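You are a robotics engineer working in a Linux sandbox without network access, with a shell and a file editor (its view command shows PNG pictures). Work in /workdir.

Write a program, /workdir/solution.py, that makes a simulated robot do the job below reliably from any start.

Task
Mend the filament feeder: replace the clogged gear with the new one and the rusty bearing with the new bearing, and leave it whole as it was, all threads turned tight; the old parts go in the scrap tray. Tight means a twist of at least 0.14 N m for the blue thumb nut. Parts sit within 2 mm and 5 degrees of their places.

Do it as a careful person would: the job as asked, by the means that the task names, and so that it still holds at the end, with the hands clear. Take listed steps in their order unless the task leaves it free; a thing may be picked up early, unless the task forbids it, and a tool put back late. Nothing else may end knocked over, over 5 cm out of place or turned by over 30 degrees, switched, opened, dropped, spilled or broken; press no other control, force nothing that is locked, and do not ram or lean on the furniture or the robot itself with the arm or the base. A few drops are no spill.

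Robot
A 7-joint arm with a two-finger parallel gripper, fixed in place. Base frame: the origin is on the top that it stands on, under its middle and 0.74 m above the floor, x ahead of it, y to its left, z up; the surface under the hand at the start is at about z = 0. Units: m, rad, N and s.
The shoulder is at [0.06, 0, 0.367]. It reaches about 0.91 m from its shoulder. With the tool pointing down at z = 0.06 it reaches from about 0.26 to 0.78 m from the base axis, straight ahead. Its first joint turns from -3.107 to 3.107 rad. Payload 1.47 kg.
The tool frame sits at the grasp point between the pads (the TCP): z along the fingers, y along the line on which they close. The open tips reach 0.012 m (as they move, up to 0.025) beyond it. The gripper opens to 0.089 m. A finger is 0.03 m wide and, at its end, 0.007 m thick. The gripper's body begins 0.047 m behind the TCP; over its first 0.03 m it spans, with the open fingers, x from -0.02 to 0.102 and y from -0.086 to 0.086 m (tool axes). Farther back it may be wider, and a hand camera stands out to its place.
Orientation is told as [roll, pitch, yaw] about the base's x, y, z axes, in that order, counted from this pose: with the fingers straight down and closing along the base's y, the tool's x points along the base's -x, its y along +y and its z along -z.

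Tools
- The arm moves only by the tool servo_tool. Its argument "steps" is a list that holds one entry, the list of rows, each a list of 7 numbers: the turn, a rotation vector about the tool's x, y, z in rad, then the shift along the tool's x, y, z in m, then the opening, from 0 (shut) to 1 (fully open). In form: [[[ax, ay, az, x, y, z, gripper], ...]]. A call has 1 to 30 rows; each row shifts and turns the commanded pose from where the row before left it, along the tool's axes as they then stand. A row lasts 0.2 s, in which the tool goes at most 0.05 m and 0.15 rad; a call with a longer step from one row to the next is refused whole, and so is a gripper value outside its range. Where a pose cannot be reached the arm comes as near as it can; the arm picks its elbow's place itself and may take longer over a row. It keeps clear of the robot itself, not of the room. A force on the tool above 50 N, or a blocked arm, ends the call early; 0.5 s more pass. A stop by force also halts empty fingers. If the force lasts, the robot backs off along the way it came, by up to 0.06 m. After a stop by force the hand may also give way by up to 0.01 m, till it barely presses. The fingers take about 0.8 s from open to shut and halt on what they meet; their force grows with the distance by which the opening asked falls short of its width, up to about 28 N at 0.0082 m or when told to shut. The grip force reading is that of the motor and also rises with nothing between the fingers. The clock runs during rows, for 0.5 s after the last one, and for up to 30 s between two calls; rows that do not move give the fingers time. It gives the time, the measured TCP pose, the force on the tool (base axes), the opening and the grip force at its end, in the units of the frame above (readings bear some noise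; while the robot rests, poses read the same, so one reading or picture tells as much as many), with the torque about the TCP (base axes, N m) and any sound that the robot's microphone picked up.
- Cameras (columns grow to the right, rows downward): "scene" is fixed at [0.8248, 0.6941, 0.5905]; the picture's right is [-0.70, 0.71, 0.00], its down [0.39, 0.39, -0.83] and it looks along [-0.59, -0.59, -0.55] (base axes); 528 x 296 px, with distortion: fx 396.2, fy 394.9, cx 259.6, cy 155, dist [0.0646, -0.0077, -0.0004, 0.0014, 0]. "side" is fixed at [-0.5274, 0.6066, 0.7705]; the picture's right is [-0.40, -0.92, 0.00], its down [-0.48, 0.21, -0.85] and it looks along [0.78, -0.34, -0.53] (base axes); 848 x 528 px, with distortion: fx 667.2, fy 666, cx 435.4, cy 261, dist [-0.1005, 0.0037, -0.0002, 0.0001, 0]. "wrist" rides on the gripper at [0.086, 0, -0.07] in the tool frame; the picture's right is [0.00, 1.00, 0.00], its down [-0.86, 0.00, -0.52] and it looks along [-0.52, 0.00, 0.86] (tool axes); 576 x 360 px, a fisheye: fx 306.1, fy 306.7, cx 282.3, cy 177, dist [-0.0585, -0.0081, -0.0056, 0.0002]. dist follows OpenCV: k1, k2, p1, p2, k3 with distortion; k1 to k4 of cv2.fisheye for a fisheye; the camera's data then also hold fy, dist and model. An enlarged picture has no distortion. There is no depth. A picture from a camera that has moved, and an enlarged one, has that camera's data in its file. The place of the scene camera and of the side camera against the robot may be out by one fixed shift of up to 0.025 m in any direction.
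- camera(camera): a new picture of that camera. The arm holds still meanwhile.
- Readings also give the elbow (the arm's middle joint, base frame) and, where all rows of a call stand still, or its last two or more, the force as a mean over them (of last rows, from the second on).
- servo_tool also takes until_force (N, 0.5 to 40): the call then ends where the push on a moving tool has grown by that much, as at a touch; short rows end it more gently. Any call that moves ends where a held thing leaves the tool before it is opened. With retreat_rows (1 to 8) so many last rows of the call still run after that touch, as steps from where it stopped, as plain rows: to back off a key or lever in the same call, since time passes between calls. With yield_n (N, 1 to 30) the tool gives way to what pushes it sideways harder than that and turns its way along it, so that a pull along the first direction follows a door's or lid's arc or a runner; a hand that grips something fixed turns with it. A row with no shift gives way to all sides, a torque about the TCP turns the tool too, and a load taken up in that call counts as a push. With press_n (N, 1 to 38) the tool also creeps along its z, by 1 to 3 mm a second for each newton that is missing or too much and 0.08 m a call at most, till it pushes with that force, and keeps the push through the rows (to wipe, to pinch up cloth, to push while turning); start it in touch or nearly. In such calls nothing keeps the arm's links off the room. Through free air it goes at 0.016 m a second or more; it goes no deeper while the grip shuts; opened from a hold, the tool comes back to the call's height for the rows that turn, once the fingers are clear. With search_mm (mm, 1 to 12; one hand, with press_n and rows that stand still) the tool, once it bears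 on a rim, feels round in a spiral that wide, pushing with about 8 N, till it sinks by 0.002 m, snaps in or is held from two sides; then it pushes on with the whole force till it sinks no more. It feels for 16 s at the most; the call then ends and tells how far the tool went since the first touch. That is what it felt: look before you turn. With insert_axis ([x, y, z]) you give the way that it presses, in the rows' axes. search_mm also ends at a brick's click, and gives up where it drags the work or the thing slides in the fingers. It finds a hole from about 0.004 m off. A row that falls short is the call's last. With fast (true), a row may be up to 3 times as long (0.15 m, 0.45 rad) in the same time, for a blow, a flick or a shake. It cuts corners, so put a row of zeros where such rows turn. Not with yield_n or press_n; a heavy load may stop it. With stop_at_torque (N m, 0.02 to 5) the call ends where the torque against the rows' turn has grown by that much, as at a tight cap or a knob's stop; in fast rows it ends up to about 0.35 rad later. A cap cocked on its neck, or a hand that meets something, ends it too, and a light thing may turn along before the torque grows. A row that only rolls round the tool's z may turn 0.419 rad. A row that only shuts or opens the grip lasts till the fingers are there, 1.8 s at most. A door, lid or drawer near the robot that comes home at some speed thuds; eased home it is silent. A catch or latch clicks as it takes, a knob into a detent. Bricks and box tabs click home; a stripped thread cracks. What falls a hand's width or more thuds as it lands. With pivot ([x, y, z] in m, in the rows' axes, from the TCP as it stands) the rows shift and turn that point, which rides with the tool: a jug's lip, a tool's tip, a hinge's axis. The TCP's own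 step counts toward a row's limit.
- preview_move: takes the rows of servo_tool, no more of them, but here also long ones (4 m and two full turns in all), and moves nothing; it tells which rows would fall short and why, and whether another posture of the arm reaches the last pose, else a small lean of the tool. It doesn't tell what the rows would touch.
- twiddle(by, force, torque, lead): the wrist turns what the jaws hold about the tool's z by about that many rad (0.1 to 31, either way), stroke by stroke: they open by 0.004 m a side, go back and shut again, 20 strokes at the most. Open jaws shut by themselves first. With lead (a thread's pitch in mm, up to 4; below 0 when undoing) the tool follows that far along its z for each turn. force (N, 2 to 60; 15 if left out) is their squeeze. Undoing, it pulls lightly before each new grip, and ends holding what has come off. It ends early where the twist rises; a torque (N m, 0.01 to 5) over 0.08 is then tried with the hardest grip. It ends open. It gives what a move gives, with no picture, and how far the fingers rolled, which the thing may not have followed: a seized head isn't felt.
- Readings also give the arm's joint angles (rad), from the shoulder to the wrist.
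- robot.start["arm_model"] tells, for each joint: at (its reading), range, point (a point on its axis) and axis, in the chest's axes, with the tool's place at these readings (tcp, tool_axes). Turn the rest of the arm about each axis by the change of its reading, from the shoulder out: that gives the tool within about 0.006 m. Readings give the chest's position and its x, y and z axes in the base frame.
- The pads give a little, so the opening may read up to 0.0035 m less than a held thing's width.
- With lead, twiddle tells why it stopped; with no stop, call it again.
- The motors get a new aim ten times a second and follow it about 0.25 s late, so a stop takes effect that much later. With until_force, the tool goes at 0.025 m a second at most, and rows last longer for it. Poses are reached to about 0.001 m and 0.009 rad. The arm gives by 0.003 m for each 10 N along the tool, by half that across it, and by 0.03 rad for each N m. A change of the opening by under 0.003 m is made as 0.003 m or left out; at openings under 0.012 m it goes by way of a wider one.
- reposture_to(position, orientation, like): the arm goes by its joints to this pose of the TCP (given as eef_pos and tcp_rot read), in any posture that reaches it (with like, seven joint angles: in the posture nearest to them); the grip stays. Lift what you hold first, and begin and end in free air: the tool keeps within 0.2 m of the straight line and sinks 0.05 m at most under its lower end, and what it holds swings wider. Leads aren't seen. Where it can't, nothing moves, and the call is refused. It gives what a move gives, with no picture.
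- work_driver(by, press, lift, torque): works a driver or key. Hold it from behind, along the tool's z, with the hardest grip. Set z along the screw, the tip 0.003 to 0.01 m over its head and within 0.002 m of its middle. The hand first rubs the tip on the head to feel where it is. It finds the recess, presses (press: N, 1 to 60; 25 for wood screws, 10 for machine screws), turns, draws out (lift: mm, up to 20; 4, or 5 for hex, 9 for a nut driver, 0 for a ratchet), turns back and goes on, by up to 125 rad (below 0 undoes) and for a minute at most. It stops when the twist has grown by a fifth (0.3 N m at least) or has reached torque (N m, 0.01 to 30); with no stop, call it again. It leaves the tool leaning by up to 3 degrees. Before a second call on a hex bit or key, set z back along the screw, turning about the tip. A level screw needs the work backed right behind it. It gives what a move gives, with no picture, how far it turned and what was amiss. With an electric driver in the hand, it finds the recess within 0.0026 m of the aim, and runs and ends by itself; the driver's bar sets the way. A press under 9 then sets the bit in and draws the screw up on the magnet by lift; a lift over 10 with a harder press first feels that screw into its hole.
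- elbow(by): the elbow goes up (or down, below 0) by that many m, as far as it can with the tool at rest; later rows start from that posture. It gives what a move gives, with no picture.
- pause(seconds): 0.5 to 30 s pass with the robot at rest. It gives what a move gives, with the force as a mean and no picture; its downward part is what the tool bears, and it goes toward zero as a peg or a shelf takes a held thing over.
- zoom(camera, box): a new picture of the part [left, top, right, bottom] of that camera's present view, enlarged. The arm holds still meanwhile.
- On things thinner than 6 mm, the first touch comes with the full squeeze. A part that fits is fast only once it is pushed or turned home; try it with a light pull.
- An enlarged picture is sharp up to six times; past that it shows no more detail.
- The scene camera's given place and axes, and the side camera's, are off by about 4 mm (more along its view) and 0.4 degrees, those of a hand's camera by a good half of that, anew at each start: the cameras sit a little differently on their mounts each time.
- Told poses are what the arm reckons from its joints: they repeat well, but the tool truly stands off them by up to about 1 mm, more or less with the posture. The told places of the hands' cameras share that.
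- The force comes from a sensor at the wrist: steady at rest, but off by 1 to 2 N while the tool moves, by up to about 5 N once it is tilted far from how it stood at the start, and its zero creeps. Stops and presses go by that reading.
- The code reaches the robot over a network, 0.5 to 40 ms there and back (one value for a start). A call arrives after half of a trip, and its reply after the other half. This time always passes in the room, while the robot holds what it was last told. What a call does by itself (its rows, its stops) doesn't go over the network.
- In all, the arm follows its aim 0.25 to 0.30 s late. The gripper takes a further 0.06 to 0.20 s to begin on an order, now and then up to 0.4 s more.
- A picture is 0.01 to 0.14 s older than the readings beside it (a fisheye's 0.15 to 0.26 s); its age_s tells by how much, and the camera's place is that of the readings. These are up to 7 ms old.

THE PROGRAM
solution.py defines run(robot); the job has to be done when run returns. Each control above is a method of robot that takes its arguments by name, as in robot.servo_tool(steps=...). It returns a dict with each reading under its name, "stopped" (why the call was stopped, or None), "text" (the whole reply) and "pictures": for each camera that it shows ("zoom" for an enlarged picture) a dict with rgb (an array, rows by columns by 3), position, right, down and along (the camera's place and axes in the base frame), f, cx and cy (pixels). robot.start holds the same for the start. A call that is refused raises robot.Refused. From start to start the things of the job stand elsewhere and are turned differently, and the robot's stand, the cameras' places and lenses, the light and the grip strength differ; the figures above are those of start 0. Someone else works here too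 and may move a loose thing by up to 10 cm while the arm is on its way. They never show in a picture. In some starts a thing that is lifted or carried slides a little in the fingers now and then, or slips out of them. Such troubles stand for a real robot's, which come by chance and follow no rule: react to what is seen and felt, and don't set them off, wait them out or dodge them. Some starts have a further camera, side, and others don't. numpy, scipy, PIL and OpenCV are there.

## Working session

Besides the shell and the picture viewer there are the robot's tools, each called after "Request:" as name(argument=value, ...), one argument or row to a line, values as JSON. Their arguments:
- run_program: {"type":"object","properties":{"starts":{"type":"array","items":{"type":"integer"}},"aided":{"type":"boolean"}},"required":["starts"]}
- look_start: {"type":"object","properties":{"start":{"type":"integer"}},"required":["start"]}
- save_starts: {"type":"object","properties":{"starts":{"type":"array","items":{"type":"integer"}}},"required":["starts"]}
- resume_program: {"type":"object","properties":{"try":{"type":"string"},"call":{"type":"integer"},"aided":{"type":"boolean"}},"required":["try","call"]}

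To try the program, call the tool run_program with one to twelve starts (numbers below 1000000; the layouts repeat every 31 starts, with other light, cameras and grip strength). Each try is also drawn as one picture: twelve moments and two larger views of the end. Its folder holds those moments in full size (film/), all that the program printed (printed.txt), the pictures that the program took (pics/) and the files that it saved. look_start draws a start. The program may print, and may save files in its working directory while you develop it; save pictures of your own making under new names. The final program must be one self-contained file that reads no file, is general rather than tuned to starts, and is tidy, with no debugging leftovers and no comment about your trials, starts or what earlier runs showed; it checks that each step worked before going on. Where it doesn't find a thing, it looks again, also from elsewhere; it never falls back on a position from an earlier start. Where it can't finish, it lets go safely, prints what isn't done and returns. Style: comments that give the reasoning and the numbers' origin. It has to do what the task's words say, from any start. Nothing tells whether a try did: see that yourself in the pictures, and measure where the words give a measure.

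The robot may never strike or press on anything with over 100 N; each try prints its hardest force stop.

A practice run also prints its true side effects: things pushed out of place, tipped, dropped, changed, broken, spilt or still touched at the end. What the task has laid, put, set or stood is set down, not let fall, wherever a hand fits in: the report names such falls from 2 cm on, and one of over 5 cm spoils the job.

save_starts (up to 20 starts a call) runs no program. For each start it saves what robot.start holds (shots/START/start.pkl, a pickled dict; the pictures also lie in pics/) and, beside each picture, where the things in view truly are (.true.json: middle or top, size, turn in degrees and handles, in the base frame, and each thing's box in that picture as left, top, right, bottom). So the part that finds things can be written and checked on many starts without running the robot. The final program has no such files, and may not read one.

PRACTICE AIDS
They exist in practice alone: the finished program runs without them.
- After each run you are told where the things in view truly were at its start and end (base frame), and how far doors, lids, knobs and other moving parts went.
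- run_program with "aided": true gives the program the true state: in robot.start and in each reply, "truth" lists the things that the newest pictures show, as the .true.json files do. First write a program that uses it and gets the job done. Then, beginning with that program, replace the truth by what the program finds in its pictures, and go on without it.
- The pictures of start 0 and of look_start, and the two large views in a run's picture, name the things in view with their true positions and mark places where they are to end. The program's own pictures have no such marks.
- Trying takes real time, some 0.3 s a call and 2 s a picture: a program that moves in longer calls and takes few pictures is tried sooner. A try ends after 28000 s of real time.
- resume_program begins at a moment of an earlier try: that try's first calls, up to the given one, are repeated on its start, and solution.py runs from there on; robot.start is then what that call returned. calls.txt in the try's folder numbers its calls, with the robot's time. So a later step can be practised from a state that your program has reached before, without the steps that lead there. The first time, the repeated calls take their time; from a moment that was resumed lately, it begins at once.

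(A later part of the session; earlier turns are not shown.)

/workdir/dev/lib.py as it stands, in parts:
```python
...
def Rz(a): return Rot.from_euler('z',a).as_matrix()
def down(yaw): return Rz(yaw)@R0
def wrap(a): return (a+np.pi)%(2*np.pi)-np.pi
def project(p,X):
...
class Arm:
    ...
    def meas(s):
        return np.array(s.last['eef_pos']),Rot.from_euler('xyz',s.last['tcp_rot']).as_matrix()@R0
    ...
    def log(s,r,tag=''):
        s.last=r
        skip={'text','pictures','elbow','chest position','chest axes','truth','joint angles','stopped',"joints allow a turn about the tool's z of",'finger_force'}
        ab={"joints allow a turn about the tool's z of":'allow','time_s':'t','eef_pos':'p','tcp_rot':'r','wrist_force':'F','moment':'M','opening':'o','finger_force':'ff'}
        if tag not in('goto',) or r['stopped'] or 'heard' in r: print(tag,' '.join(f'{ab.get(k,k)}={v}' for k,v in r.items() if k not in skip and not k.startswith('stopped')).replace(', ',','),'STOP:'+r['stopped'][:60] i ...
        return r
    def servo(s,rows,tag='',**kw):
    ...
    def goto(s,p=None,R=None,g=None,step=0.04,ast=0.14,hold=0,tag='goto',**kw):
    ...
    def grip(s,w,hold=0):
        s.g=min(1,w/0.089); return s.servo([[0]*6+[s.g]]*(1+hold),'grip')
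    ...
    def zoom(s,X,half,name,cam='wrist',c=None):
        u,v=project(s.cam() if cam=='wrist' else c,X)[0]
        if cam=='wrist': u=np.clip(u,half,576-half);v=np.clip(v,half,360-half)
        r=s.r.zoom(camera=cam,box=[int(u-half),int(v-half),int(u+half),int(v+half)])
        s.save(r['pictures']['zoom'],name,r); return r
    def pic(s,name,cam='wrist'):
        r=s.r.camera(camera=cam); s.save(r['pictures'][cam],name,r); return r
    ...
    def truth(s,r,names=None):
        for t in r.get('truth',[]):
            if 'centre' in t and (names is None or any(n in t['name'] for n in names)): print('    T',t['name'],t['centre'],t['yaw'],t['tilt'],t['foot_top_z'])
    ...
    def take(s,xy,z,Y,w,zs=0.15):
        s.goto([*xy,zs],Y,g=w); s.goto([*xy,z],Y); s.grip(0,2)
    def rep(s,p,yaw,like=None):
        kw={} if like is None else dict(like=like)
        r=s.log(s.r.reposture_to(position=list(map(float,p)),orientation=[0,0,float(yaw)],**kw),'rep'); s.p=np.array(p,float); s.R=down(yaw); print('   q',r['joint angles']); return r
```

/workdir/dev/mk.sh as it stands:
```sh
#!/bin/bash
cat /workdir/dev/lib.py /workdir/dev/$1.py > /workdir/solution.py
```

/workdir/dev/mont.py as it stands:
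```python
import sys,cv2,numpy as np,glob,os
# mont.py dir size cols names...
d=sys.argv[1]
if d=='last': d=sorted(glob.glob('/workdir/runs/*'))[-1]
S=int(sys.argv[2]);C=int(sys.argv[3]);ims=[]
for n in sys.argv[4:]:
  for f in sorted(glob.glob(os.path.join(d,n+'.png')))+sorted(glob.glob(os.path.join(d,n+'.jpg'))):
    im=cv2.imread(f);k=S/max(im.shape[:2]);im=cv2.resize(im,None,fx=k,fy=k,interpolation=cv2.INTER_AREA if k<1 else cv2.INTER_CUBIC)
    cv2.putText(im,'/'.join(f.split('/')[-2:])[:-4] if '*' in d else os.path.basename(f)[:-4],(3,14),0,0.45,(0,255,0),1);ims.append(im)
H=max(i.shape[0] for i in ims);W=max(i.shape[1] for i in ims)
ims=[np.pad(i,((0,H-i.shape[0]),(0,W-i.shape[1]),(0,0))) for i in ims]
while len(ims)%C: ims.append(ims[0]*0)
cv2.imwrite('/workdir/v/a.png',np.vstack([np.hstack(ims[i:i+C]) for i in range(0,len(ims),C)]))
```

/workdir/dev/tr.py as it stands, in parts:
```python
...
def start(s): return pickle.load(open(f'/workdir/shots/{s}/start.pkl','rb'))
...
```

```bash
cd /workdir; head -38 $(ls -d runs/* | tail -1)/printed.txt | grep -v ^grip | cut -c1-130; python3 dev/mont.py last 400 3 'b[0-5]'
```

```text
rep t=413.9 p=[0.3602,0.1749,0.1497] r=[-0.002,0.0,0.0] F=[-0.3,-0.6,-1.4] M=[0.09,-0.05,0.01] o=0.0374 
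   q [0.265, -0.038, 0.265, 2.686, 0.017, 0.494, -2.625]
rep t=414.7 p=[0.3602,0.1747,0.1494] r=[-0.002,0.0,-0.002] F=[-0.4,-0.6,-1.3] M=[0.1,-0.06,0.01] o=0.0374 
   q [0.265, -0.038, 0.265, 2.686, 0.019, 0.492, -2.627]
lift t=420.7 p=[0.3603,0.1754,0.0969] r=[-0.002,0.0,-0.002] F=[-0.4,-0.3,-1.1] M=[0.05,-0.08,0.02] o=0.0218 
put t=426.0 p=[0.2798,0.1205,0.0295] r=[-0.002,0.0,-0.002] F=[-0.4,-0.6,-0.5] M=[0.09,-0.06,0.02] o=0.0218 STOP:stopped in row 7: 
lift t=435.8 p=[0.3793,0.1749,0.1253] r=[-0.002,0.0,0.0] F=[-0.5,-0.6,-1.2] M=[0.09,-0.08,0.03] o=0.014 
put t=441.8 p=[0.2599,0.1454,0.0321] r=[-0.002,0.0,0.0] F=[-0.7,-0.6,-0.4] M=[0.11,-0.07,0.02] o=0.014 STOP:stopped in row 7: the 
    T new gear [0.379, 0.175, 0.104] 170.0 2 [0.096, 0.111]
g0.003 t=454.6 p=[0.3832,0.1751,0.1169] r=[0.002,-0.004,0.0] F=[-0.8,-1.0,-0.3] M=[0.08,-0.07,0.02] o=0.014 STOP:stopped in row 5:
g0.002 t=457.8 p=[0.3831,0.1751,0.1169] r=[0.0,-0.009,0.002] F=[0.4,-0.6,-0.5] M=[0.11,-0.09,0.01] o=0.014 STOP:stopped in row 5: 
g0.0015 t=461.1 p=[0.3829,0.1749,0.1166] r=[0.002,-0.007,0.0] F=[3.8,-0.6,-2.3] M=[0.11,-0.15,0.02] o=0.014 STOP:stopped in row 6:
g0.001 t=464.4 p=[0.3826,0.1753,0.1166] r=[0.002,-0.012,0.0] F=[3.8,-0.4,-2.4] M=[0.1,-0.2,0.02] o=0.014 STOP:stopped in row 6: th
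g-0.002 t=469.3 p=[0.3799,0.175,0.1055] r=[0.002,-0.005,-0.002] F=[2.9,-0.9,-0.2] M=[0.09,-0.14,0.02] o=0.014 
g-0.0015 t=474.6 p=[0.3799,0.175,0.1057] r=[0.002,-0.003,-0.002] F=[2.9,-1.2,0.1] M=[0.11,-0.14,0.03] o=0.014 
g-0.001 t=479.9 p=[0.3799,0.175,0.1083] r=[0.002,0.0,0.0] F=[0.7,-0.4,-1.5] M=[0.11,-0.12,0.02] o=0.014 STOP:stopped in row 14: th
g0 t=485.2 p=[0.3801,0.175,0.1062] r=[0.0,0.002,0.0] F=[-1.0,-1.6,1.5] M=[0.08,0.02,0.02] o=0.014 
seat t=491.0 p=[0.3801,0.1749,0.0826] r=[0.002,0.0,0.0] F=[-0.6,-0.6,-0.8] M=[0.13,-0.06,0.02] o=0.014 STOP:stopped in row 20: the
    T new gear [0.38, 0.175, 0.057] 166.0 0 [0.049, 0.064]
    T new bearing [0.361, 0.175, 0.089] -163.0 0 [0.084, 0.095]
b0.003 t=505.4 p=[0.3632,0.1749,0.0915] r=[0.002,0.002,0.0] F=[-0.2,-0.6,-1.1] M=[0.1,-0.06,0.02] o=0.0218 STOP:stopped in row 6: 
b0.002 t=508.9 p=[0.3616,0.1755,0.0907] r=[0.0,0.002,0.0] F=[-0.5,-0.8,-0.9] M=[0.1,-0.05,0.02] o=0.0218 STOP:stopped in row 7: th
b0.0015 t=512.8 p=[0.3614,0.1753,0.0903] r=[0.0,0.002,0.0] F=[-0.5,-0.6,-1.1] M=[0.11,-0.04,0.01] o=0.0218 STOP:stopped in row 8: 
b0.001 t=516.9 p=[0.3607,0.1752,0.0898] r=[0.0,0.002,0.0] F=[-0.4,-0.5,-1.5] M=[0.09,-0.06,0.01] o=0.0218 STOP:stopped in row 9: t
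b-0.002 t=520.4 p=[0.3585,0.1753,0.0916] r=[0.002,0.0,0.0] F=[0.2,-0.5,-1.3] M=[0.09,-0.06,0.02] o=0.0218 STOP:stopped in row 6: t
b-0.0015 t=524.4 p=[0.36,0.1749,0.089] r=[0.002,0.0,0.0] F=[1.9,0.0,-5.4] M=[0.12,-0.14,0.02] o=0.0218 STOP:stopped in row 10: the
b-0.001 t=528.8 p=[0.3598,0.1751,0.0888] r=[0.0,0.0,0.0] F=[0.6,-0.6,-0.9] M=[0.1,-0.06,0.03] o=0.0218 STOP:stopped in row 11: the
b0 t=533.0 p=[0.3603,0.1754,0.089] r=[0.0,0.002,0.0] F=[-0.6,-0.8,-0.9] M=[0.11,-0.08,0.02] o=0.0218 STOP:stopped in row 9: the fo
seat t=536.3 p=[0.3601,0.175,0.0891] r=[0.0,0.0,0.0] F=[-0.2,-0.7,-0.9] M=[0.09,-0.07,0.02] o=0.0218 STOP:stopped in row 9: the fo
    T new gear [0.38, 0.175, 0.057] 166.0 0 [0.049, 0.064]
```

View /workdir/v/a.png

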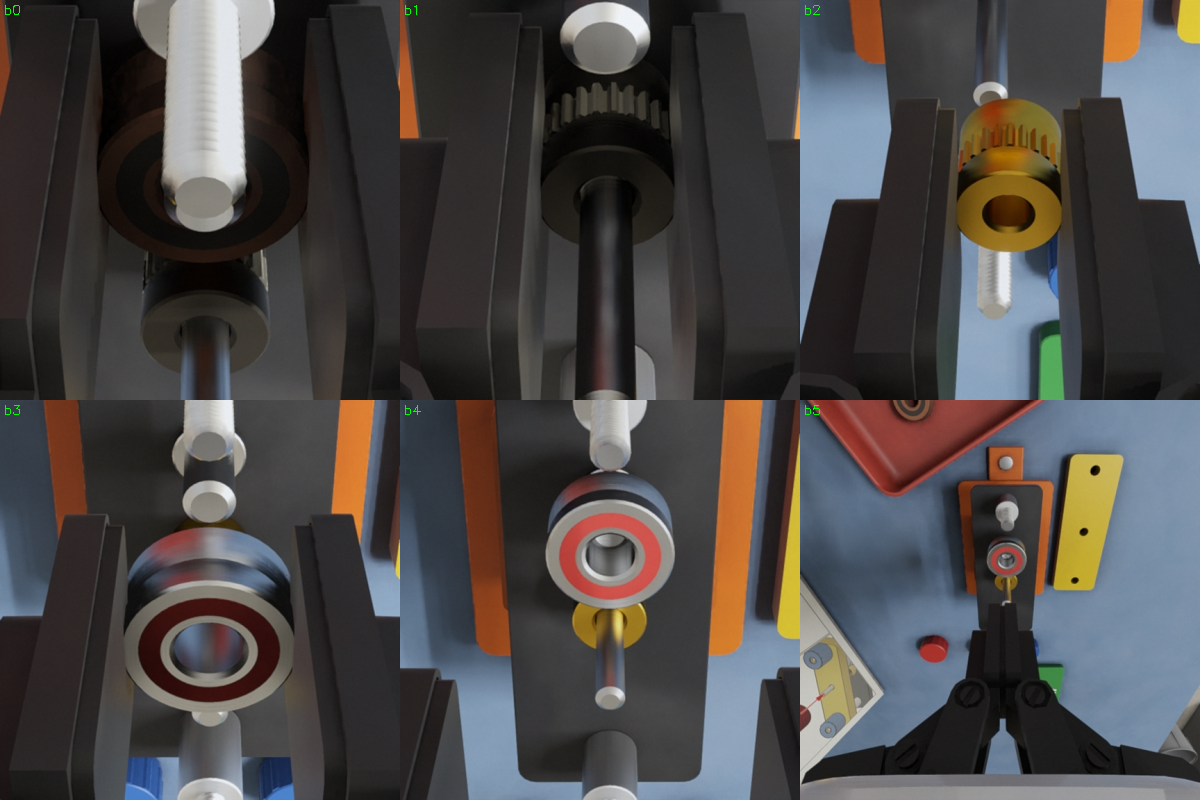

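```bash
cd /workdir; grep -c heard runs/010_start0/printed.txt; grep heard runs/010_start0/printed.txt | cut -c1-200; awk '$2>491 && $2<506' runs/010_start0/calls.txt | tr '\n' ';'; ls runs/010_start0/film
```

```text
0
103 492.3 s servo_tool;104 493.4 s servo_tool;105 495.2 s servo_tool;106 496.6 s servo_tool;107 498.4 s servo_tool;108 499.7 s servo_tool;109 501.6 s servo_tool;110 502.4 s servo_tool;111 502.4 s zoom;112 503.6 s servo_tool;113 505.4 s servo_tool;00_194s.png
01_211s.png
02_224s.png
03_367s.png
04_398s.png
05_419s.png
06_442s.png
07_465s.png
08_491s.png
09_544s.png
10_574s.png
11_587s.png
```

View /workdir/runs/010_start0/film.png

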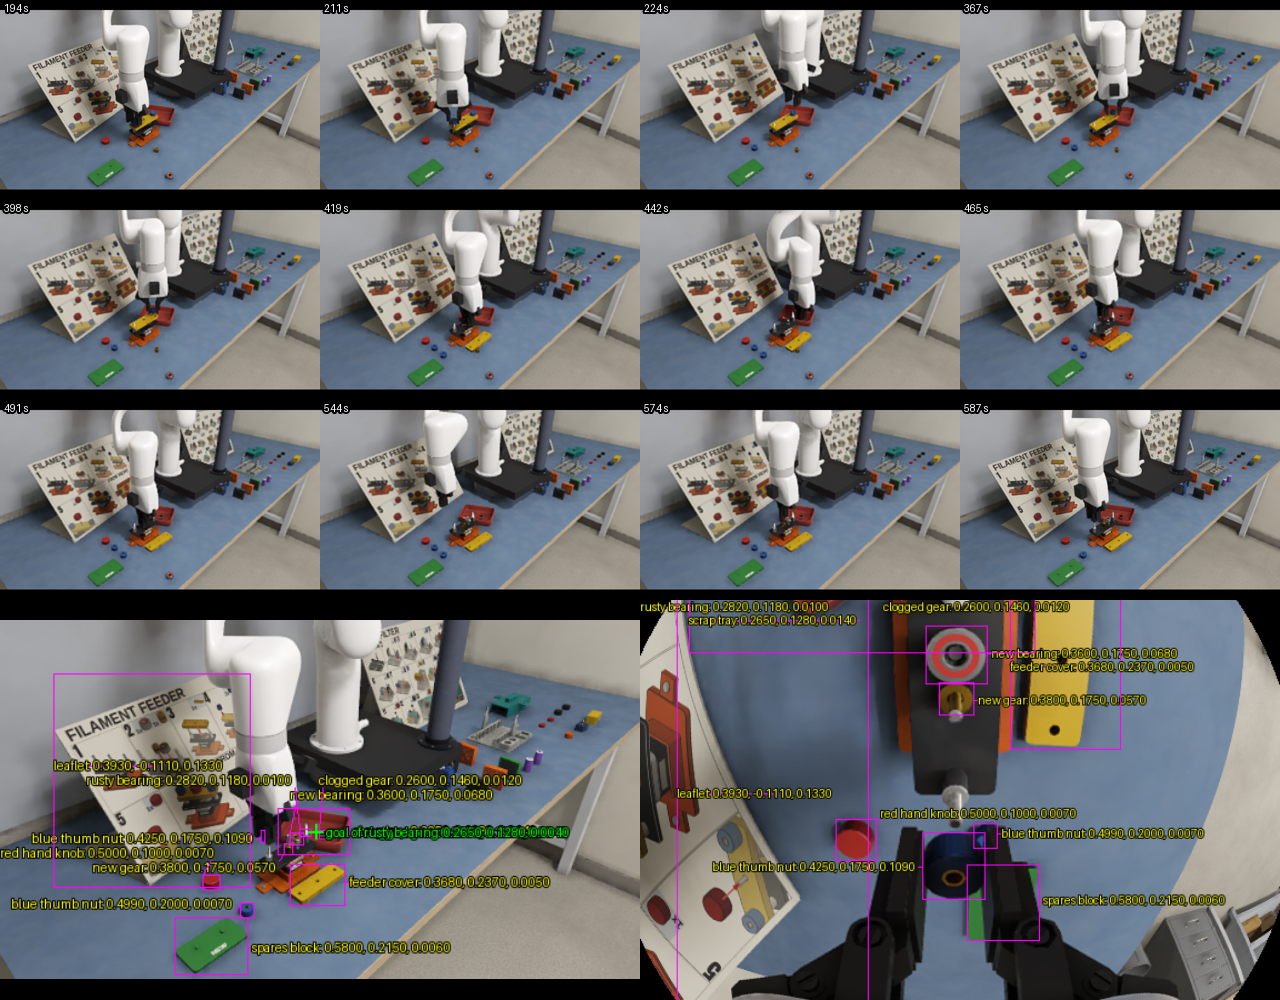

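```bash
cd /workdir; cat > dev/e7.py <<'E'
def run(robot):
    a=Arm(robot)
    Y=down(0)
    a.rep([0.36,0.175,0.11],0,a.last['joint angles'])
    a.goto([0.3598,0.175,0.093],Y,step=0.005)
    for z in np.arange(0.090,0.0735,-0.002): a.goto([0.3598,0.175,z],Y,step=0.001,tag=f'b{z:.3f}')
    a.goto([0.3598,0.175,a.last['eef_pos'][2]],Y)
    a.grip(0.036);a.goto([0.36,0.175,0.15],Y)
    a.truth(a.zoom([0.37,0.175,0.07],60,'b4'),['new'])
    a.goto([0.368,0.242,0.15],down(-np.pi/2),g=0.012)
    a.goto([0.368,0.242,0.04]);a.goto([0.368,0.242,0.03],step=0.001,until_force=3,tag='touch')
    a.goto([0.368,0.28,a.p[2]],step=0.003,press_n=4,tag='drag')
    a.goto([0.368,0.28,0.15])
    a.rep([0.368,0.28,0.15],0,a.last['joint angles'])
    r=a.pic('c0');a.truth(r,['cover'])
    t=[t for t in r['truth'] if t['name']=='feeder cover'][0]
    Y2=down(wrap(np.radians(t['yaw'])+np.pi))
    a.take(t['centre'][:2],0.026,Y2,0.052)
    a.goto([*a.p[:2],0.13]);a.goto([0.38,0.175,0.13],Y)
    a.truth(a.zoom([0.375,0.175,0.10],170,'b5'),['cover'])
    for dx in [0.002,0.001,-0.002,-0.001]:
        a.goto([0.38,0.175+dx,0.121],Y,step=0.005)
        a.goto([0.38,0.175+dx,0.108],Y,step=0.001,until_force=5,tag=f'c{dx}')
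        a.goto([0.38,0.175+dx,0.121],Y,step=0.005)
    a.goto([0.38,0.175,0.121],Y,step=0.005)
    a.goto([0.38,0.175,0.085],Y,step=0.001,until_force=8,tag='seat')
    a.grip(0.052);a.goto([0.38,0.175,0.15],Y)
    a.take([0.4992,0.1502],0.027,Y,0.04)
    a.goto([0.4992,0.1502,0.13]);a.goto([0.425,0.175,0.13])
    a.truth(a.zoom([0.425,0.175,0.103],60,'b6'),['cover','nut','knob'])
E
dev/mk.sh e7
```

```text
(no output)
```

Request:
resume_program(
  try="010_start0",
  call=110,
  aided=true,
)

```text
start 0: the program ran to its end; ended at 564 s after 51 calls; force stops 2, the hardest at 50 N; side effects: feeder nut is still touched; picture: runs/011_start0/film.png
truly, at the start (base frame, m): new gear middle [0.405, 0.263, 0.008], turned 177.0 degrees; new bearing middle [0.455, 0.369, 0.006], turned -163.0 degrees; feeder cover middle [0.38, 0.175, 0.072], turned 180.0 degrees; blue thumb nut middle [0.425, 0.175, 0.082], turned 180.0 degrees; blue thumb nut middle [0.335, 0.175, 0.082], turned 180.0 degrees; red hand knob middle [0.38, 0.175, 0.085], turned 180.0 degrees; feeder scrap top [0.265, 0.128, 0.004], turned -60.0 degrees; leaflet middle [0.393, -0.111, 0.133], turned -168.0 degrees; scrap tray middle [0.265, 0.128, 0.014], turned -60.0 degrees; spares block middle [0.58, 0.215, 0.006], turned 180.0 degrees
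truly, at the end (base frame, m): new gear middle [0.38, 0.175, 0.057], turned 168.0 degrees; new bearing middle [0.36, 0.175, 0.063], turned -163.0 degrees; feeder cover middle [0.368, 0.237, 0.005], turned 179.0 degrees; blue thumb nut middle [0.424, 0.18, 0.108], turned -4.0 degrees; blue thumb nut middle [0.499, 0.2, 0.007], turned 172.0 degrees; red hand knob middle [0.5, 0.1, 0.007], turned -172.0 degrees; clogged gear middle [0.26, 0.146, 0.012], turned 180.0 degrees; rusty bearing middle [0.282, 0.118, 0.01], turned -177.0 degrees; feeder scrap top [0.265, 0.128, 0.004], turned -60.0 degrees; spares block middle [0.58, 0.215, 0.006], turned 180.0 degrees; scrap tray middle [0.265, 0.128, 0.014], turned -60.0 degrees; leaflet middle [0.393, -0.111, 0.133], turned -168.0 degrees
se,trunk or arm so far=33 N stops so far=2,the hardest at 50 N STOP:stopped in row 2: the arm was blocked (forearm on something 
    T feeder cover [0.368, 0.237, 0.005] 179.0 0 [0.0, 0.009]
c0.002 t=539.0 p=[0.3797,0.178,0.1125] r=[0.004,-0.007,-0.005] F=[-0.5,-0.6,-0.8] M=[0.09,-0.05,0.01] o=0.0 hardest press of base,trunk or arm so far=33 N stops so far=2,the hardest at 50 N STOP:stopped in row 13: the force on the tool changed by as much 
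c0.001 t=543.4 p=[0.3795,0.177,0.1123] r=[0.004,-0.007,-0.005] F=[-0.4,-0.7,-0.7] M=[0.11,-0.05,0.02] o=0.0 the forearm leant on something,up to 19 N= hardest press of base,trunk or arm so far=33 N stops so far=2,the hardest at 50 N STOP:stopped in row 11: the force on the tool changed by as much 
c-0.002 t=546.3 p=[0.3793,0.1785,0.1213] r=[0.009,-0.012,0.005] F=[-0.5,-0.8,-1.3] M=[0.13,-0.08,0.02] o=0.0 the forearm leant on something,up to 51 N= hardest press of base,trunk or arm so far=51 N stops so far=3,the hardest at 50 N STOP:stopped in row 4: the arm was blocked (forearm on something 
c-0.001 t=550.5 p=[0.3787,0.1794,0.1123] r=[0.007,-0.01,0.005] F=[-0.7,-0.6,-0.8] M=[0.09,-0.06,0.01] o=0.0 hardest press of base,trunk or arm so far=51 N stops so far=3,the hardest at 50 N STOP:stopped in row 11: the force on the tool changed by as much 
seat t=555.5 p=[0.3782,0.1803,0.1123] r=[0.007,-0.01,0.005] F=[-0.6,-0.6,-0.5] M=[0.09,-0.05,0.01] o=0.0 hardest press of base,trunk or arm so far=51 N stops so far=3,the hardest at 50 N STOP:stopped in row 13: the force on the tool changed by as much 
grip t=556.9 p=[0.3783,0.1801,0.1121] r=[0.007,-0.01,0.007] F=[-0.4,-0.7,-1.3] mean force=[-0.36,-0.42,-0.9] M=[0.11,-0.07,0.02] o=0.0515 hardest press of base,trunk or arm so far=51 N stops so far=3,the hardest at 50 N 
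goto t=560.7 p=[0.499,0.1564,0.029] r=[0.007,-0.007,0.005] F=[-0.3,-0.7,-0.9] M=[0.1,-0.07,0.02] o=0.0398 hardest press of base,trunk or arm so far=51 N stops so far=4,the hardest at 50 N STOP:stopped in row 4: the force on the tool passed its limit at 
grip t=562.2 p=[0.499,0.1566,0.0292] r=[0.007,-0.007,0.005] F=[-0.3,-0.3,-0.7] mean force=[-0.31,-0.49,-0.83] M=[0.11,-0.08,0.03] o=0.0218 hardest press of base,trunk or arm so far=51 N stops so far=4,the hardest at 50 N 
    T feeder cover [0.368, 0.237, 0.005] 179.0 0 [0.0, 0.009]
    T blue thumb nut [0.424, 0.18, 0.108] -4.0 0 [0.101, 0.114]
    T blue thumb nut [0.499, 0.2, 0.007] 172.0 0 [0.0, 0.013]
    T red hand knob [0.5, 0.1, 0.007] -172.0 0 [0.0, 0.014]
```

```bash
cd /workdir; head -6 $(ls -d runs/* | tail -1)/printed.txt | cut -c1-130
```

```text
rep t=502.6 p=[0.3603,0.1751,0.11] r=[0.0,0.002,0.0] F=[-0.4,-0.5,-1.4] M=[0.09,-0.06,0.02] o=0.0218 
   q [-0.361, 0.166, 0.822, 2.679, -0.337, 0.37, -2.372]
b0.090 t=505.1 p=[0.3601,0.1749,0.0905] r=[0.0,0.002,0.0] F=[-0.4,-0.5,-0.6] M=[0.1,-0.08,0.0] o=0.0218 
b0.088 t=506.1 p=[0.3603,0.175,0.0903] r=[0.0,0.002,0.0] F=[-2.2,-1.7,5.6] M=[0.08,-0.05,0.02] o=0.0218 
b0.086 t=507.3 p=[0.3607,0.175,0.0885] r=[0.0,0.0,0.0] F=[-1.8,-0.9,6.6] M=[0.11,-0.02,0.02] o=0.0218 
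b0.084 t=508.5 p=[0.3607,0.175,0.0883] r=[0.0,0.002,0.0] F=[-3.8,-1.9,13.1] M=[0.07,0.03,0.02] o=0.0218 
```

```bash
cd /workdir; sed -n 7,26p runs/011_start0/printed.txt | sed 's/hardest press of base,trunk or arm so far/hp/' | cut -c1-230; python3 dev/mont.py last/ 400 3 x 2>/dev/null; python3 dev/mont.py runs/011_start0/film 528 2 '0[6-9]*'
```

```text
b0.082 t=509.4 p=[0.3607,0.1751,0.0871] r=[-0.002,0.0,0.002] F=[-4.4,-2.5,15.5] M=[0.07,0.04,0.01] o=0.0218 
b0.080 t=510.6 p=[0.3609,0.1752,0.0852] r=[0.0,0.0,0.0] F=[-4.9,-2.9,17.1] M=[0.06,0.02,-0.01] o=0.0218 
b0.078 t=511.8 p=[0.3612,0.1751,0.0837] r=[-0.002,-0.002,-0.002] F=[-3.7,-4.4,17.3] M=[0.02,0.01,0.01] o=0.0218 
b0.076 t=512.8 p=[0.3615,0.1752,0.0811] r=[-0.002,-0.002,0.0] F=[-3.7,-4.8,17.8] M=[0.04,0.03,0.0] o=0.0218 
b0.074 t=514.0 p=[0.3617,0.1751,0.0799] r=[-0.002,-0.002,-0.002] F=[-4.1,-4.1,17.8] M=[0.07,0.05,0.0] o=0.0218 
grip t=515.9 p=[0.3596,0.1751,0.0797] r=[0.0,-0.002,0.0] F=[-0.4,-0.6,-1.3] mean force=[0.58,-0.15,-1.36] M=[0.08,-0.05,0.02] o=0.0355 
    T new gear [0.38, 0.175, 0.057] 168.0 0 [0.049, 0.064]
    T new bearing [0.361, 0.175, 0.064] -162.0 0 [0.058, 0.069]
touch t=523.2 p=[0.3685,0.2422,0.0341] r=[0.0,-0.002,-1.572] F=[-0.5,-0.8,-0.8] M=[0.11,-0.05,0.03] o=0.0117 STOP:stopped in row 8: the force on the tool changed by as much a
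drag t=524.3 p=[0.3694,0.2455,0.0339] r=[0.0,-0.002,-1.571] F=[-0.7,-0.8,-1.0] M=[0.14,-0.08,0.02] o=0.0117 stops so far=1,the hardest at 50 N STOP:stopped in row 3: the force on the tool passed its limit at 
rep t=527.6 p=[0.3686,0.28,0.1499] r=[0.0,0.0,0.0] F=[-0.6,-0.5,-1.3] M=[0.08,-0.08,0.02] o=0.0117 stops so far=1,the hardest at 50 N 
   q [-0.686, 1.246, 1.55, 2.325, -1.344, 1.335, -1.534]
    T feeder cover [0.368, 0.237, 0.005] 179.0 0 [0.0, 0.009]
grip t=531.7 p=[0.3687,0.2417,0.0329] r=[0.009,-0.005,-0.019] F=[0.3,3.2,13.8] mean force=[-1.22,0.43,17.22] M=[0.18,0.07,-0.01] o=0.0 stops so far=1,the hardest at 50 N 
goto t=532.6 p=[0.3675,0.2365,0.0962] r=[0.0,-0.003,-0.023] F=[-0.5,-0.8,-1.6] M=[0.12,-0.06,0.02] o=0.0 stops so far=1,the hardest at 50 N STOP:stopped in row 3: the held thing left the tool; the commande
goto t=534.6 p=[0.3786,0.182,0.1284] r=[0.003,-0.007,-0.006] F=[-0.4,-0.7,-1.3] M=[0.11,-0.06,0.01] o=0.0 the forearm leant on something,up to 33 N= hp=33 N stops so far=2,the hardest at 50 N STOP:stopped in row 2: the arm was blo
    T feeder cover [0.368, 0.237, 0.005] 179.0 0 [0.0, 0.009]
c0.002 t=539.0 p=[0.3797,0.178,0.1125] r=[0.004,-0.007,-0.005] F=[-0.5,-0.6,-0.8] M=[0.09,-0.05,0.01] o=0.0 hp=33 N stops so far=2,the hardest at 50 N STOP:stopped in row 13: the force on the tool changed by as much 
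c0.001 t=543.4 p=[0.3795,0.177,0.1123] r=[0.004,-0.007,-0.005] F=[-0.4,-0.7,-0.7] M=[0.11,-0.05,0.02] o=0.0 the forearm leant on something,up to 19 N= hp=33 N stops so far=2,the hardest at 50 N STOP:stopped in row 11: the force on
c-0.002 t=546.3 p=[0.3793,0.1785,0.1213] r=[0.009,-0.012,0.005] F=[-0.5,-0.8,-1.3] M=[0.13,-0.08,0.02] o=0.0 the forearm leant on something,up to 51 N= hp=51 N stops so far=3,the hardest at 50 N STOP:stopped in row 4: the arm was 
```

View /workdir/v/a.png

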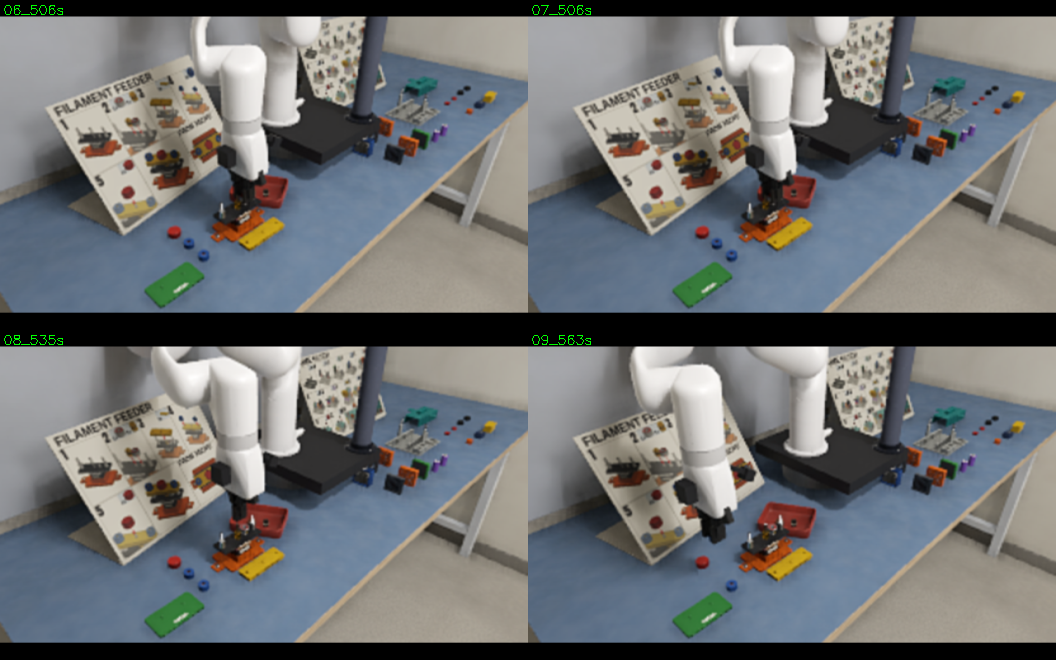

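```bash
cd /workdir; cat >> dev/lib.py <<'E'
def ik(p,yaw):
    d=np.array(p)-[0.06,0,0.367]; az=np.arctan2(d[1],d[0]); r=np.hypot(d[0],d[1])-0.076; z=d[2]+0.247
    L1,L2=np.hypot(.293,.0525),np.hypot(.3425,.0775); D=min(np.hypot(r,z),L1+L2-1e-4)
    q2=np.arctan2(r,z)-np.arccos((L1**2+D**2-L2**2)/(2*L1*D))-np.arctan2(.0525,.293)
    inner=np.arccos((L1**2+L2**2-D**2)/(2*L1*L2))
    q4=np.pi-(inner-np.arctan2(.0525,.293)-np.arctan2(.0775,.3425))
    return [az,q2,0,q4,0,np.pi-q2-q4,wrap(az-yaw+np.pi)]
E
cat > dev/e8.py <<'E'
def run(robot):
    a=Arm(robot)
    q=lambda t:print('  q',t,a.last['joint angles'],((a.meas()[0]-a.p)*1000).round(1),a.last['time_s'])
    P=[0.38,0.175,0.3]
    print(np.round(ik(P,np.pi),3))
    a.rep(P,np.pi,ik(P,np.pi))
    a.pic('w0')
    a.zoom([0.38,0.175,0.03],60,'top')
    for p in [[0.38,0.175,0.15],[0.5,0.1,0.15],[0.5,0.1,0.05],[0.5,0.1,0.15],[0.3,0.3,0.15],[0.28,0.12,0.15],[0.38,0.175,0.15]]:
        a.goto(p);q(p)
    for an in [2.09,-4.18,4.18,-4.18,2.09]:
        n=int(np.ceil(abs(an)/0.419));a.servo([[0,0,an/n,0,0,0,1]]*n,'goto');q(an)
    a.servo([[0]*6+[1]]*20,'goto');q('rest')
    a.rep(a.p,np.pi,ik(a.p,np.pi))
    a.goto([0.38,0.10,0.16],down(-np.pi/2));a.zoom([0.38,0.175,0.0],125,'st1')
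    a.goto([0.38,0.22,0.16],down(-np.pi/2));a.zoom([0.38,0.175,0.0],125,'st2')
    sc=robot.start['pictures']['scene']
    P=sc['position']+0.45*sc['along']
    x=-sc['along'];z=sc['down'];R=np.c_[-x,np.cross(z,-x),z]
    R=Rot.from_matrix(np.c_[x,np.cross(z,x),z]).as_matrix()
    a.goto([0.45,0.3,0.3]);a.goto(P,R);q('show')
    for w in [0.089,0.04,0.0]:
        a.grip(w);a.zoom(P-0.03*z,85,f'g{int(w*1000):02d}','scene',sc)
    a.goto(P,R@Rz(np.pi/2));a.zoom(P-0.05*z,110,f'gs','scene',sc)
E
dev/mk.sh e8
```

```text
(no output)
```

Request:
run_program(
  starts=[0],
  aided=true,
)

```text
start 0: the program ran to its end; ended at 47 s after 31 calls; force stops 0; side effects: none; picture: runs/012_start0/film.png
truly, at the start (base frame, m): new gear middle [0.405, 0.263, 0.008], turned 177.0 degrees; new bearing middle [0.455, 0.369, 0.006], turned -163.0 degrees; feeder cover middle [0.38, 0.175, 0.072], turned 180.0 degrees; blue thumb nut middle [0.425, 0.175, 0.082], turned 180.0 degrees; blue thumb nut middle [0.335, 0.175, 0.082], turned 180.0 degrees; red hand knob middle [0.38, 0.175, 0.085], turned 180.0 degrees; feeder scrap top [0.265, 0.128, 0.004], turned -60.0 degrees; leaflet middle [0.393, -0.111, 0.133], turned -168.0 degrees; scrap tray middle [0.265, 0.128, 0.014], turned -60.0 degrees; spares block middle [0.58, 0.215, 0.006], turned 180.0 degrees
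truly, at the end (base frame, m): new gear middle [0.405, 0.263, 0.008], turned 177.0 degrees; new bearing middle [0.455, 0.369, 0.006], turned -163.0 degrees; feeder cover middle [0.38, 0.175, 0.072], turned 180.0 degrees; blue thumb nut middle [0.425, 0.175, 0.082], turned 180.0 degrees; blue thumb nut middle [0.335, 0.175, 0.082], turned 180.0 degrees; red hand knob middle [0.38, 0.175, 0.085], turned 180.0 degrees; rusty bearing middle [0.36, 0.175, 0.057], turned 180.0 degrees; feeder scrap top [0.265, 0.128, 0.004], turned -60.0 degrees; spares block middle [0.58, 0.215, 0.006], turned 180.0 degrees
[ 0.5   -0.323  0.     2.449  0.     1.016  0.5  ]
rep t=4.1 p=[0.3806,0.1748,0.2998] r=[-0.002,0.0,3.14] F=[0.1,0.2,0.0] M=[-0.02,0.02,0.01] o=0.0889 
   q [0.527, -0.321, -0.026, 2.449, -0.009, 1.014, 0.508]
  q [0.38, 0.175, 0.15] [0.515, 0.01, -0.016, 2.627, 0.003, 0.504, 0.496] [ 0.  -0.4 -0.1] 5.5
  q [0.5, 0.1, 0.15] [0.342, 0.243, -0.115, 2.314, 0.052, 0.586, 0.187] [-0.3  0.8  0.1] 7.7
  q [0.5, 0.1, 0.05] [0.304, 0.52, -0.068, 2.29, 0.108, 0.333, 0.141] [ 0.6 -0.1 -0. ] 9.7
  q [0.5, 0.1, 0.15] [0.335, 0.241, -0.112, 2.314, 0.051, 0.586, 0.185] [-0.1 -0.1  0. ] 11.0
  q [0.3, 0.3, 0.15] [0.723, 0.063, 0.173, 2.56, -0.024, 0.518, 0.916] [-0.5 -0.2  0.5] 13.2
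  q [0.28, 0.12, 0.15] [0.52, -0.384, -0.033, 3.016, -0.016, 0.508, 0.504] [ 0.1 -0.9  0.6] 14.8
  q [0.38, 0.175, 0.15] [0.522, 0.01, -0.021, 2.627, 0.003, 0.504, 0.497] [-0.1 -0.3 -0.4] 16.1
  q 2.09 [0.511, 0.009, -0.01, 2.627, -0.005, 0.504, 2.602] [0.1 0.3 0.5] 17.7
  q -4.18 [0.438, 0.012, 0.063, 2.625, -0.002, 0.508, -1.592] [-0.   0.4  0.2] 20.3
  q 4.18 [0.438, 0.01, 0.063, 2.63, -0.007, 0.499, 2.597] [0.1 0.2 0. ] 22.9
  q -4.18 [0.379, 0.01, 0.12, 2.627, 0.003, 0.504, -1.599] [0.3 0.2 0.4] 25.5
  q 2.09 [0.384, 0.01, 0.117, 2.628, -0.007, 0.503, 0.51] [0.1 0.1 0.2] 27.1
  q rest [0.382, 0.01, 0.117, 2.628, -0.007, 0.503, 0.504] [0.1 0.1 0.1] 31.7
rep t=32.5 p=[0.3801,0.1751,0.1501] r=[0.002,0.002,-3.14] F=[0.1,0.0,-0.1] M=[0.02,0.01,0.01] o=0.0889 
   q [0.382, 0.01, 0.117, 2.628, -0.007, 0.503, 0.504]
  q show [0.62, 0.281, 0.096, 1.881, 0.033, 0.401, -0.101] [ 0.1 -0.2 -0.3] 40.6
grip t=41.4 p=[0.5573,0.4297,0.3427] r=[0.004,0.581,-2.361] F=[0.6,0.0,0.2] mean force=[0.56,0.07,0.25] M=[-0.02,0.08,0.05] o=0.0889 
grip t=42.8 p=[0.5573,0.4297,0.3426] r=[0.004,0.581,-2.361] F=[0.4,0.2,0.2] mean force=[0.54,0.08,0.23] M=[-0.04,0.05,0.02] o=0.0398 
grip t=44.2 p=[0.5573,0.4297,0.3426] r=[0.004,0.581,-2.361] F=[0.5,0.1,0.2] mean force=[0.54,0.09,0.23] M=[-0.02,0.05,0.04] o=0.0
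```

```bash
cd /workdir; python3 dev/mont.py last 700 2 'g*'
```

```text
(no output)
```

View /workdir/v/a.png

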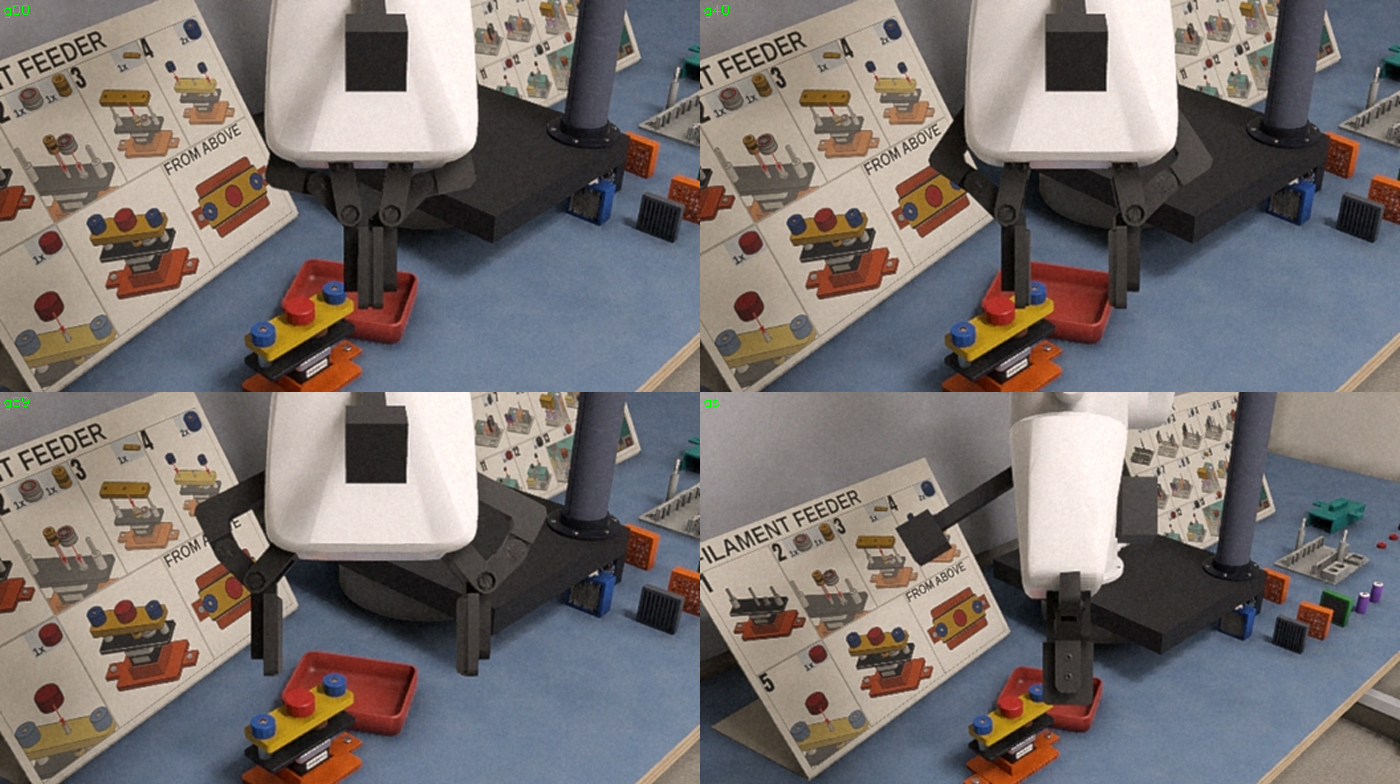

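```bash
cd /workdir; cat > dev/ov.py <<'E'
import sys,pickle;sys.path.insert(0,'/workdir/dev')
from lib import *
ims=[]
for n,off in [('st1',[0,0,0]),('st2',[0,0,0])]:
    p=pickle.load(open(f'runs/012_start0/{n}.pkl','rb'));im=cv2.resize(p['rgb'][...,::-1].copy(),None,fx=1.3,fy=1.3)
    def box(cx,hx,hy,zs,col):
        for z in zs:
            X=np.array([[0.38+cx+a*hx,0.175+b*hy,z] for a,b in [(1,1),(1,-1),(-1,-1),(-1,1)]])+off
            cv2.polylines(im,[(project(p,X)*1.3).round().astype(np.int32)],True,col,1)
    box(0,.052,.035,[0,.005],(0,255,0));box(0,.074,.012,[.004],(255,255,0));box(0,.055,.02,[.044,.049],(255,0,255));box(0,.026,.026,[.02],(0,255,255));box(0,.055,.018,[.076],(255,255,255))
    ims.append(im)
cv2.imwrite('v/a.png',np.hstack(ims))
E
python3 dev/ov.py
```

```text
(no output)
```

View /workdir/v/a.png

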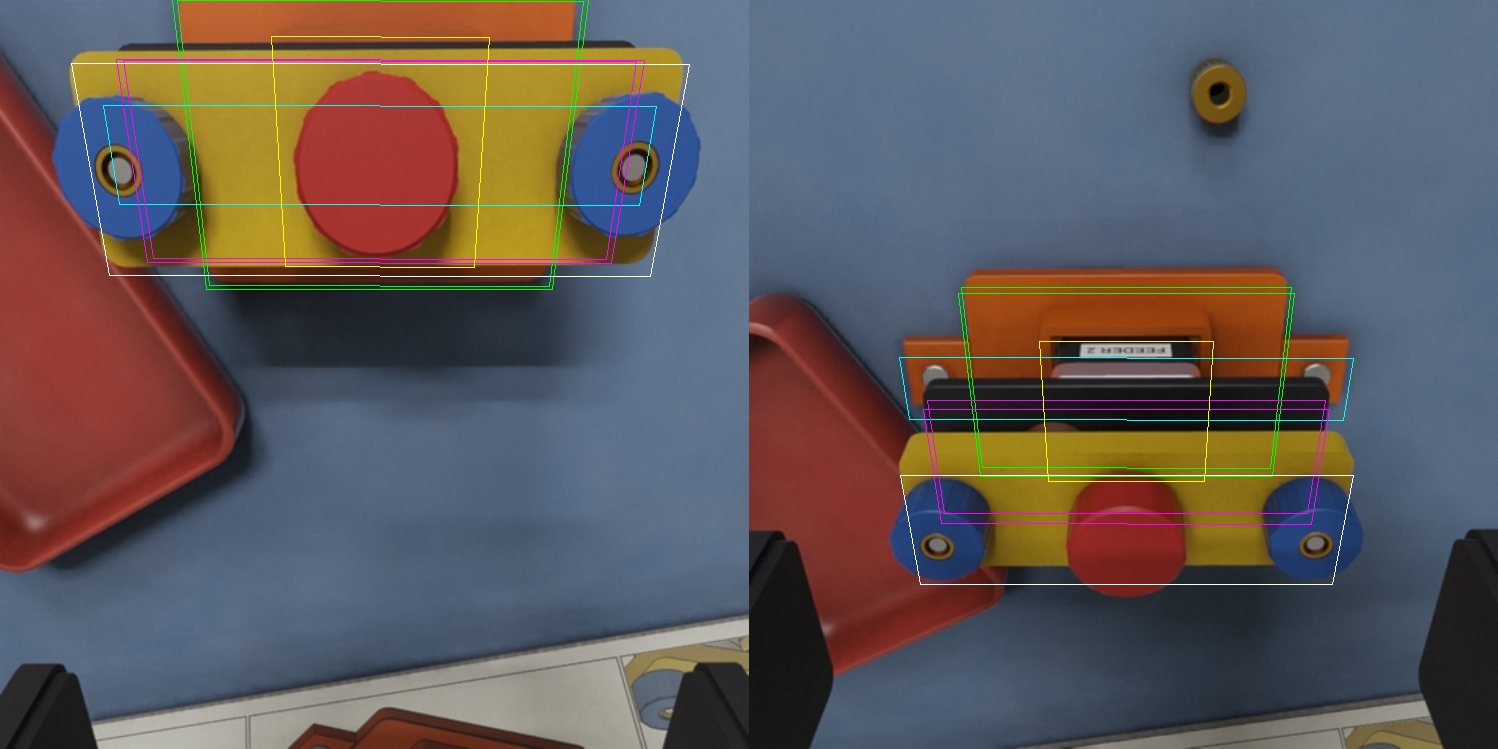

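```bash
cd /workdir; python3 - <<'E'
s=open('dev/lib.py').read()
s=s.replace("'finger_force'}","'finger_force','mean force','tcp_rot'}").replace("[:60]","[:50]")
s+='''
def stroke(a,P,yaw,an,w,pitch=1e-3,**kw):
    n=int(np.ceil(abs(an)/0.419))
    return a.servo([[0,0,an/n,0,0,pitch*an/n/2/np.pi,w/0.089]]*n,'turn' if pitch else 'goto',**kw)
'''
open('dev/lib.py','w').write(s)
E
cat > dev/e9.py <<'E'
def run(robot):
    a=Arm(robot)
    Y=down(np.pi)
    P=[0.36,0.175,0.15];a.goto(P)
    a.rep(P,np.pi,ik(P,np.pi))
    a.goto([0.3602,0.175,0.094],Y,step=0.02)
    a.goto([0.3602,0.175,0.074],Y,step=0.001,until_force=10,tag='b')
    a.grip(0.036);a.goto([0.36,0.175,0.1],Y);a.grip(0.011)
    a.goto([0.358,0.175,0.08],Y,step=0.001,until_force=3,tag='t')
    for z in np.arange(a.p[2]-0.002,0.078,-0.002): a.goto([0.358,0.175,z],Y,step=0.001,tag=f'b{z:.3f}')
    a.goto([0.36,0.175,0.15],Y)
    a.truth(a.zoom([0.37,0.175,0.07],60,'b4'),['new'])
    a.take([0.368,0.2415],0.029,Y,0.046)
    a.goto([0.368,0.28,0.035],step=0.005);a.goto([0.368,0.28,0.0295],step=0.003);a.grip(0.05)
    a.goto([0.368,0.28,0.0255]);a.grip(0)
    a.goto([*a.p[:2],0.13]);a.goto([0.38,0.175,0.13],Y)
    a.truth(a.zoom([0.385,0.175,0.10],170,'b5'),['cover'])
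    for dx in [0.002,0.001,-0.002,-0.001]:
        a.goto([0.38,0.175+dx,0.121],Y,step=0.005)
        a.goto([0.38,0.175+dx,0.108],Y,step=0.001,until_force=5,tag=f'c{dx}')
        a.goto([0.38,0.175+dx,0.121],Y,step=0.005)
    a.goto([0.38,0.175,0.121],Y,step=0.005)
    a.goto([0.38,0.175,0.085],Y,step=0.001,until_force=8,tag='seat')
    a.grip(0.052);a.goto([0.38,0.175,0.15],Y)
    a.take([0.4992,0.1502],0.027,Y,0.04)
    a.goto([0.4992,0.1502,0.13]);a.goto([0.425,0.175,0.13])
    a.truth(a.zoom([0.425,0.175,0.103],60,'b6'),['cover','nut','knob'])
E
dev/mk.sh e9
```

```text
(no output)
```

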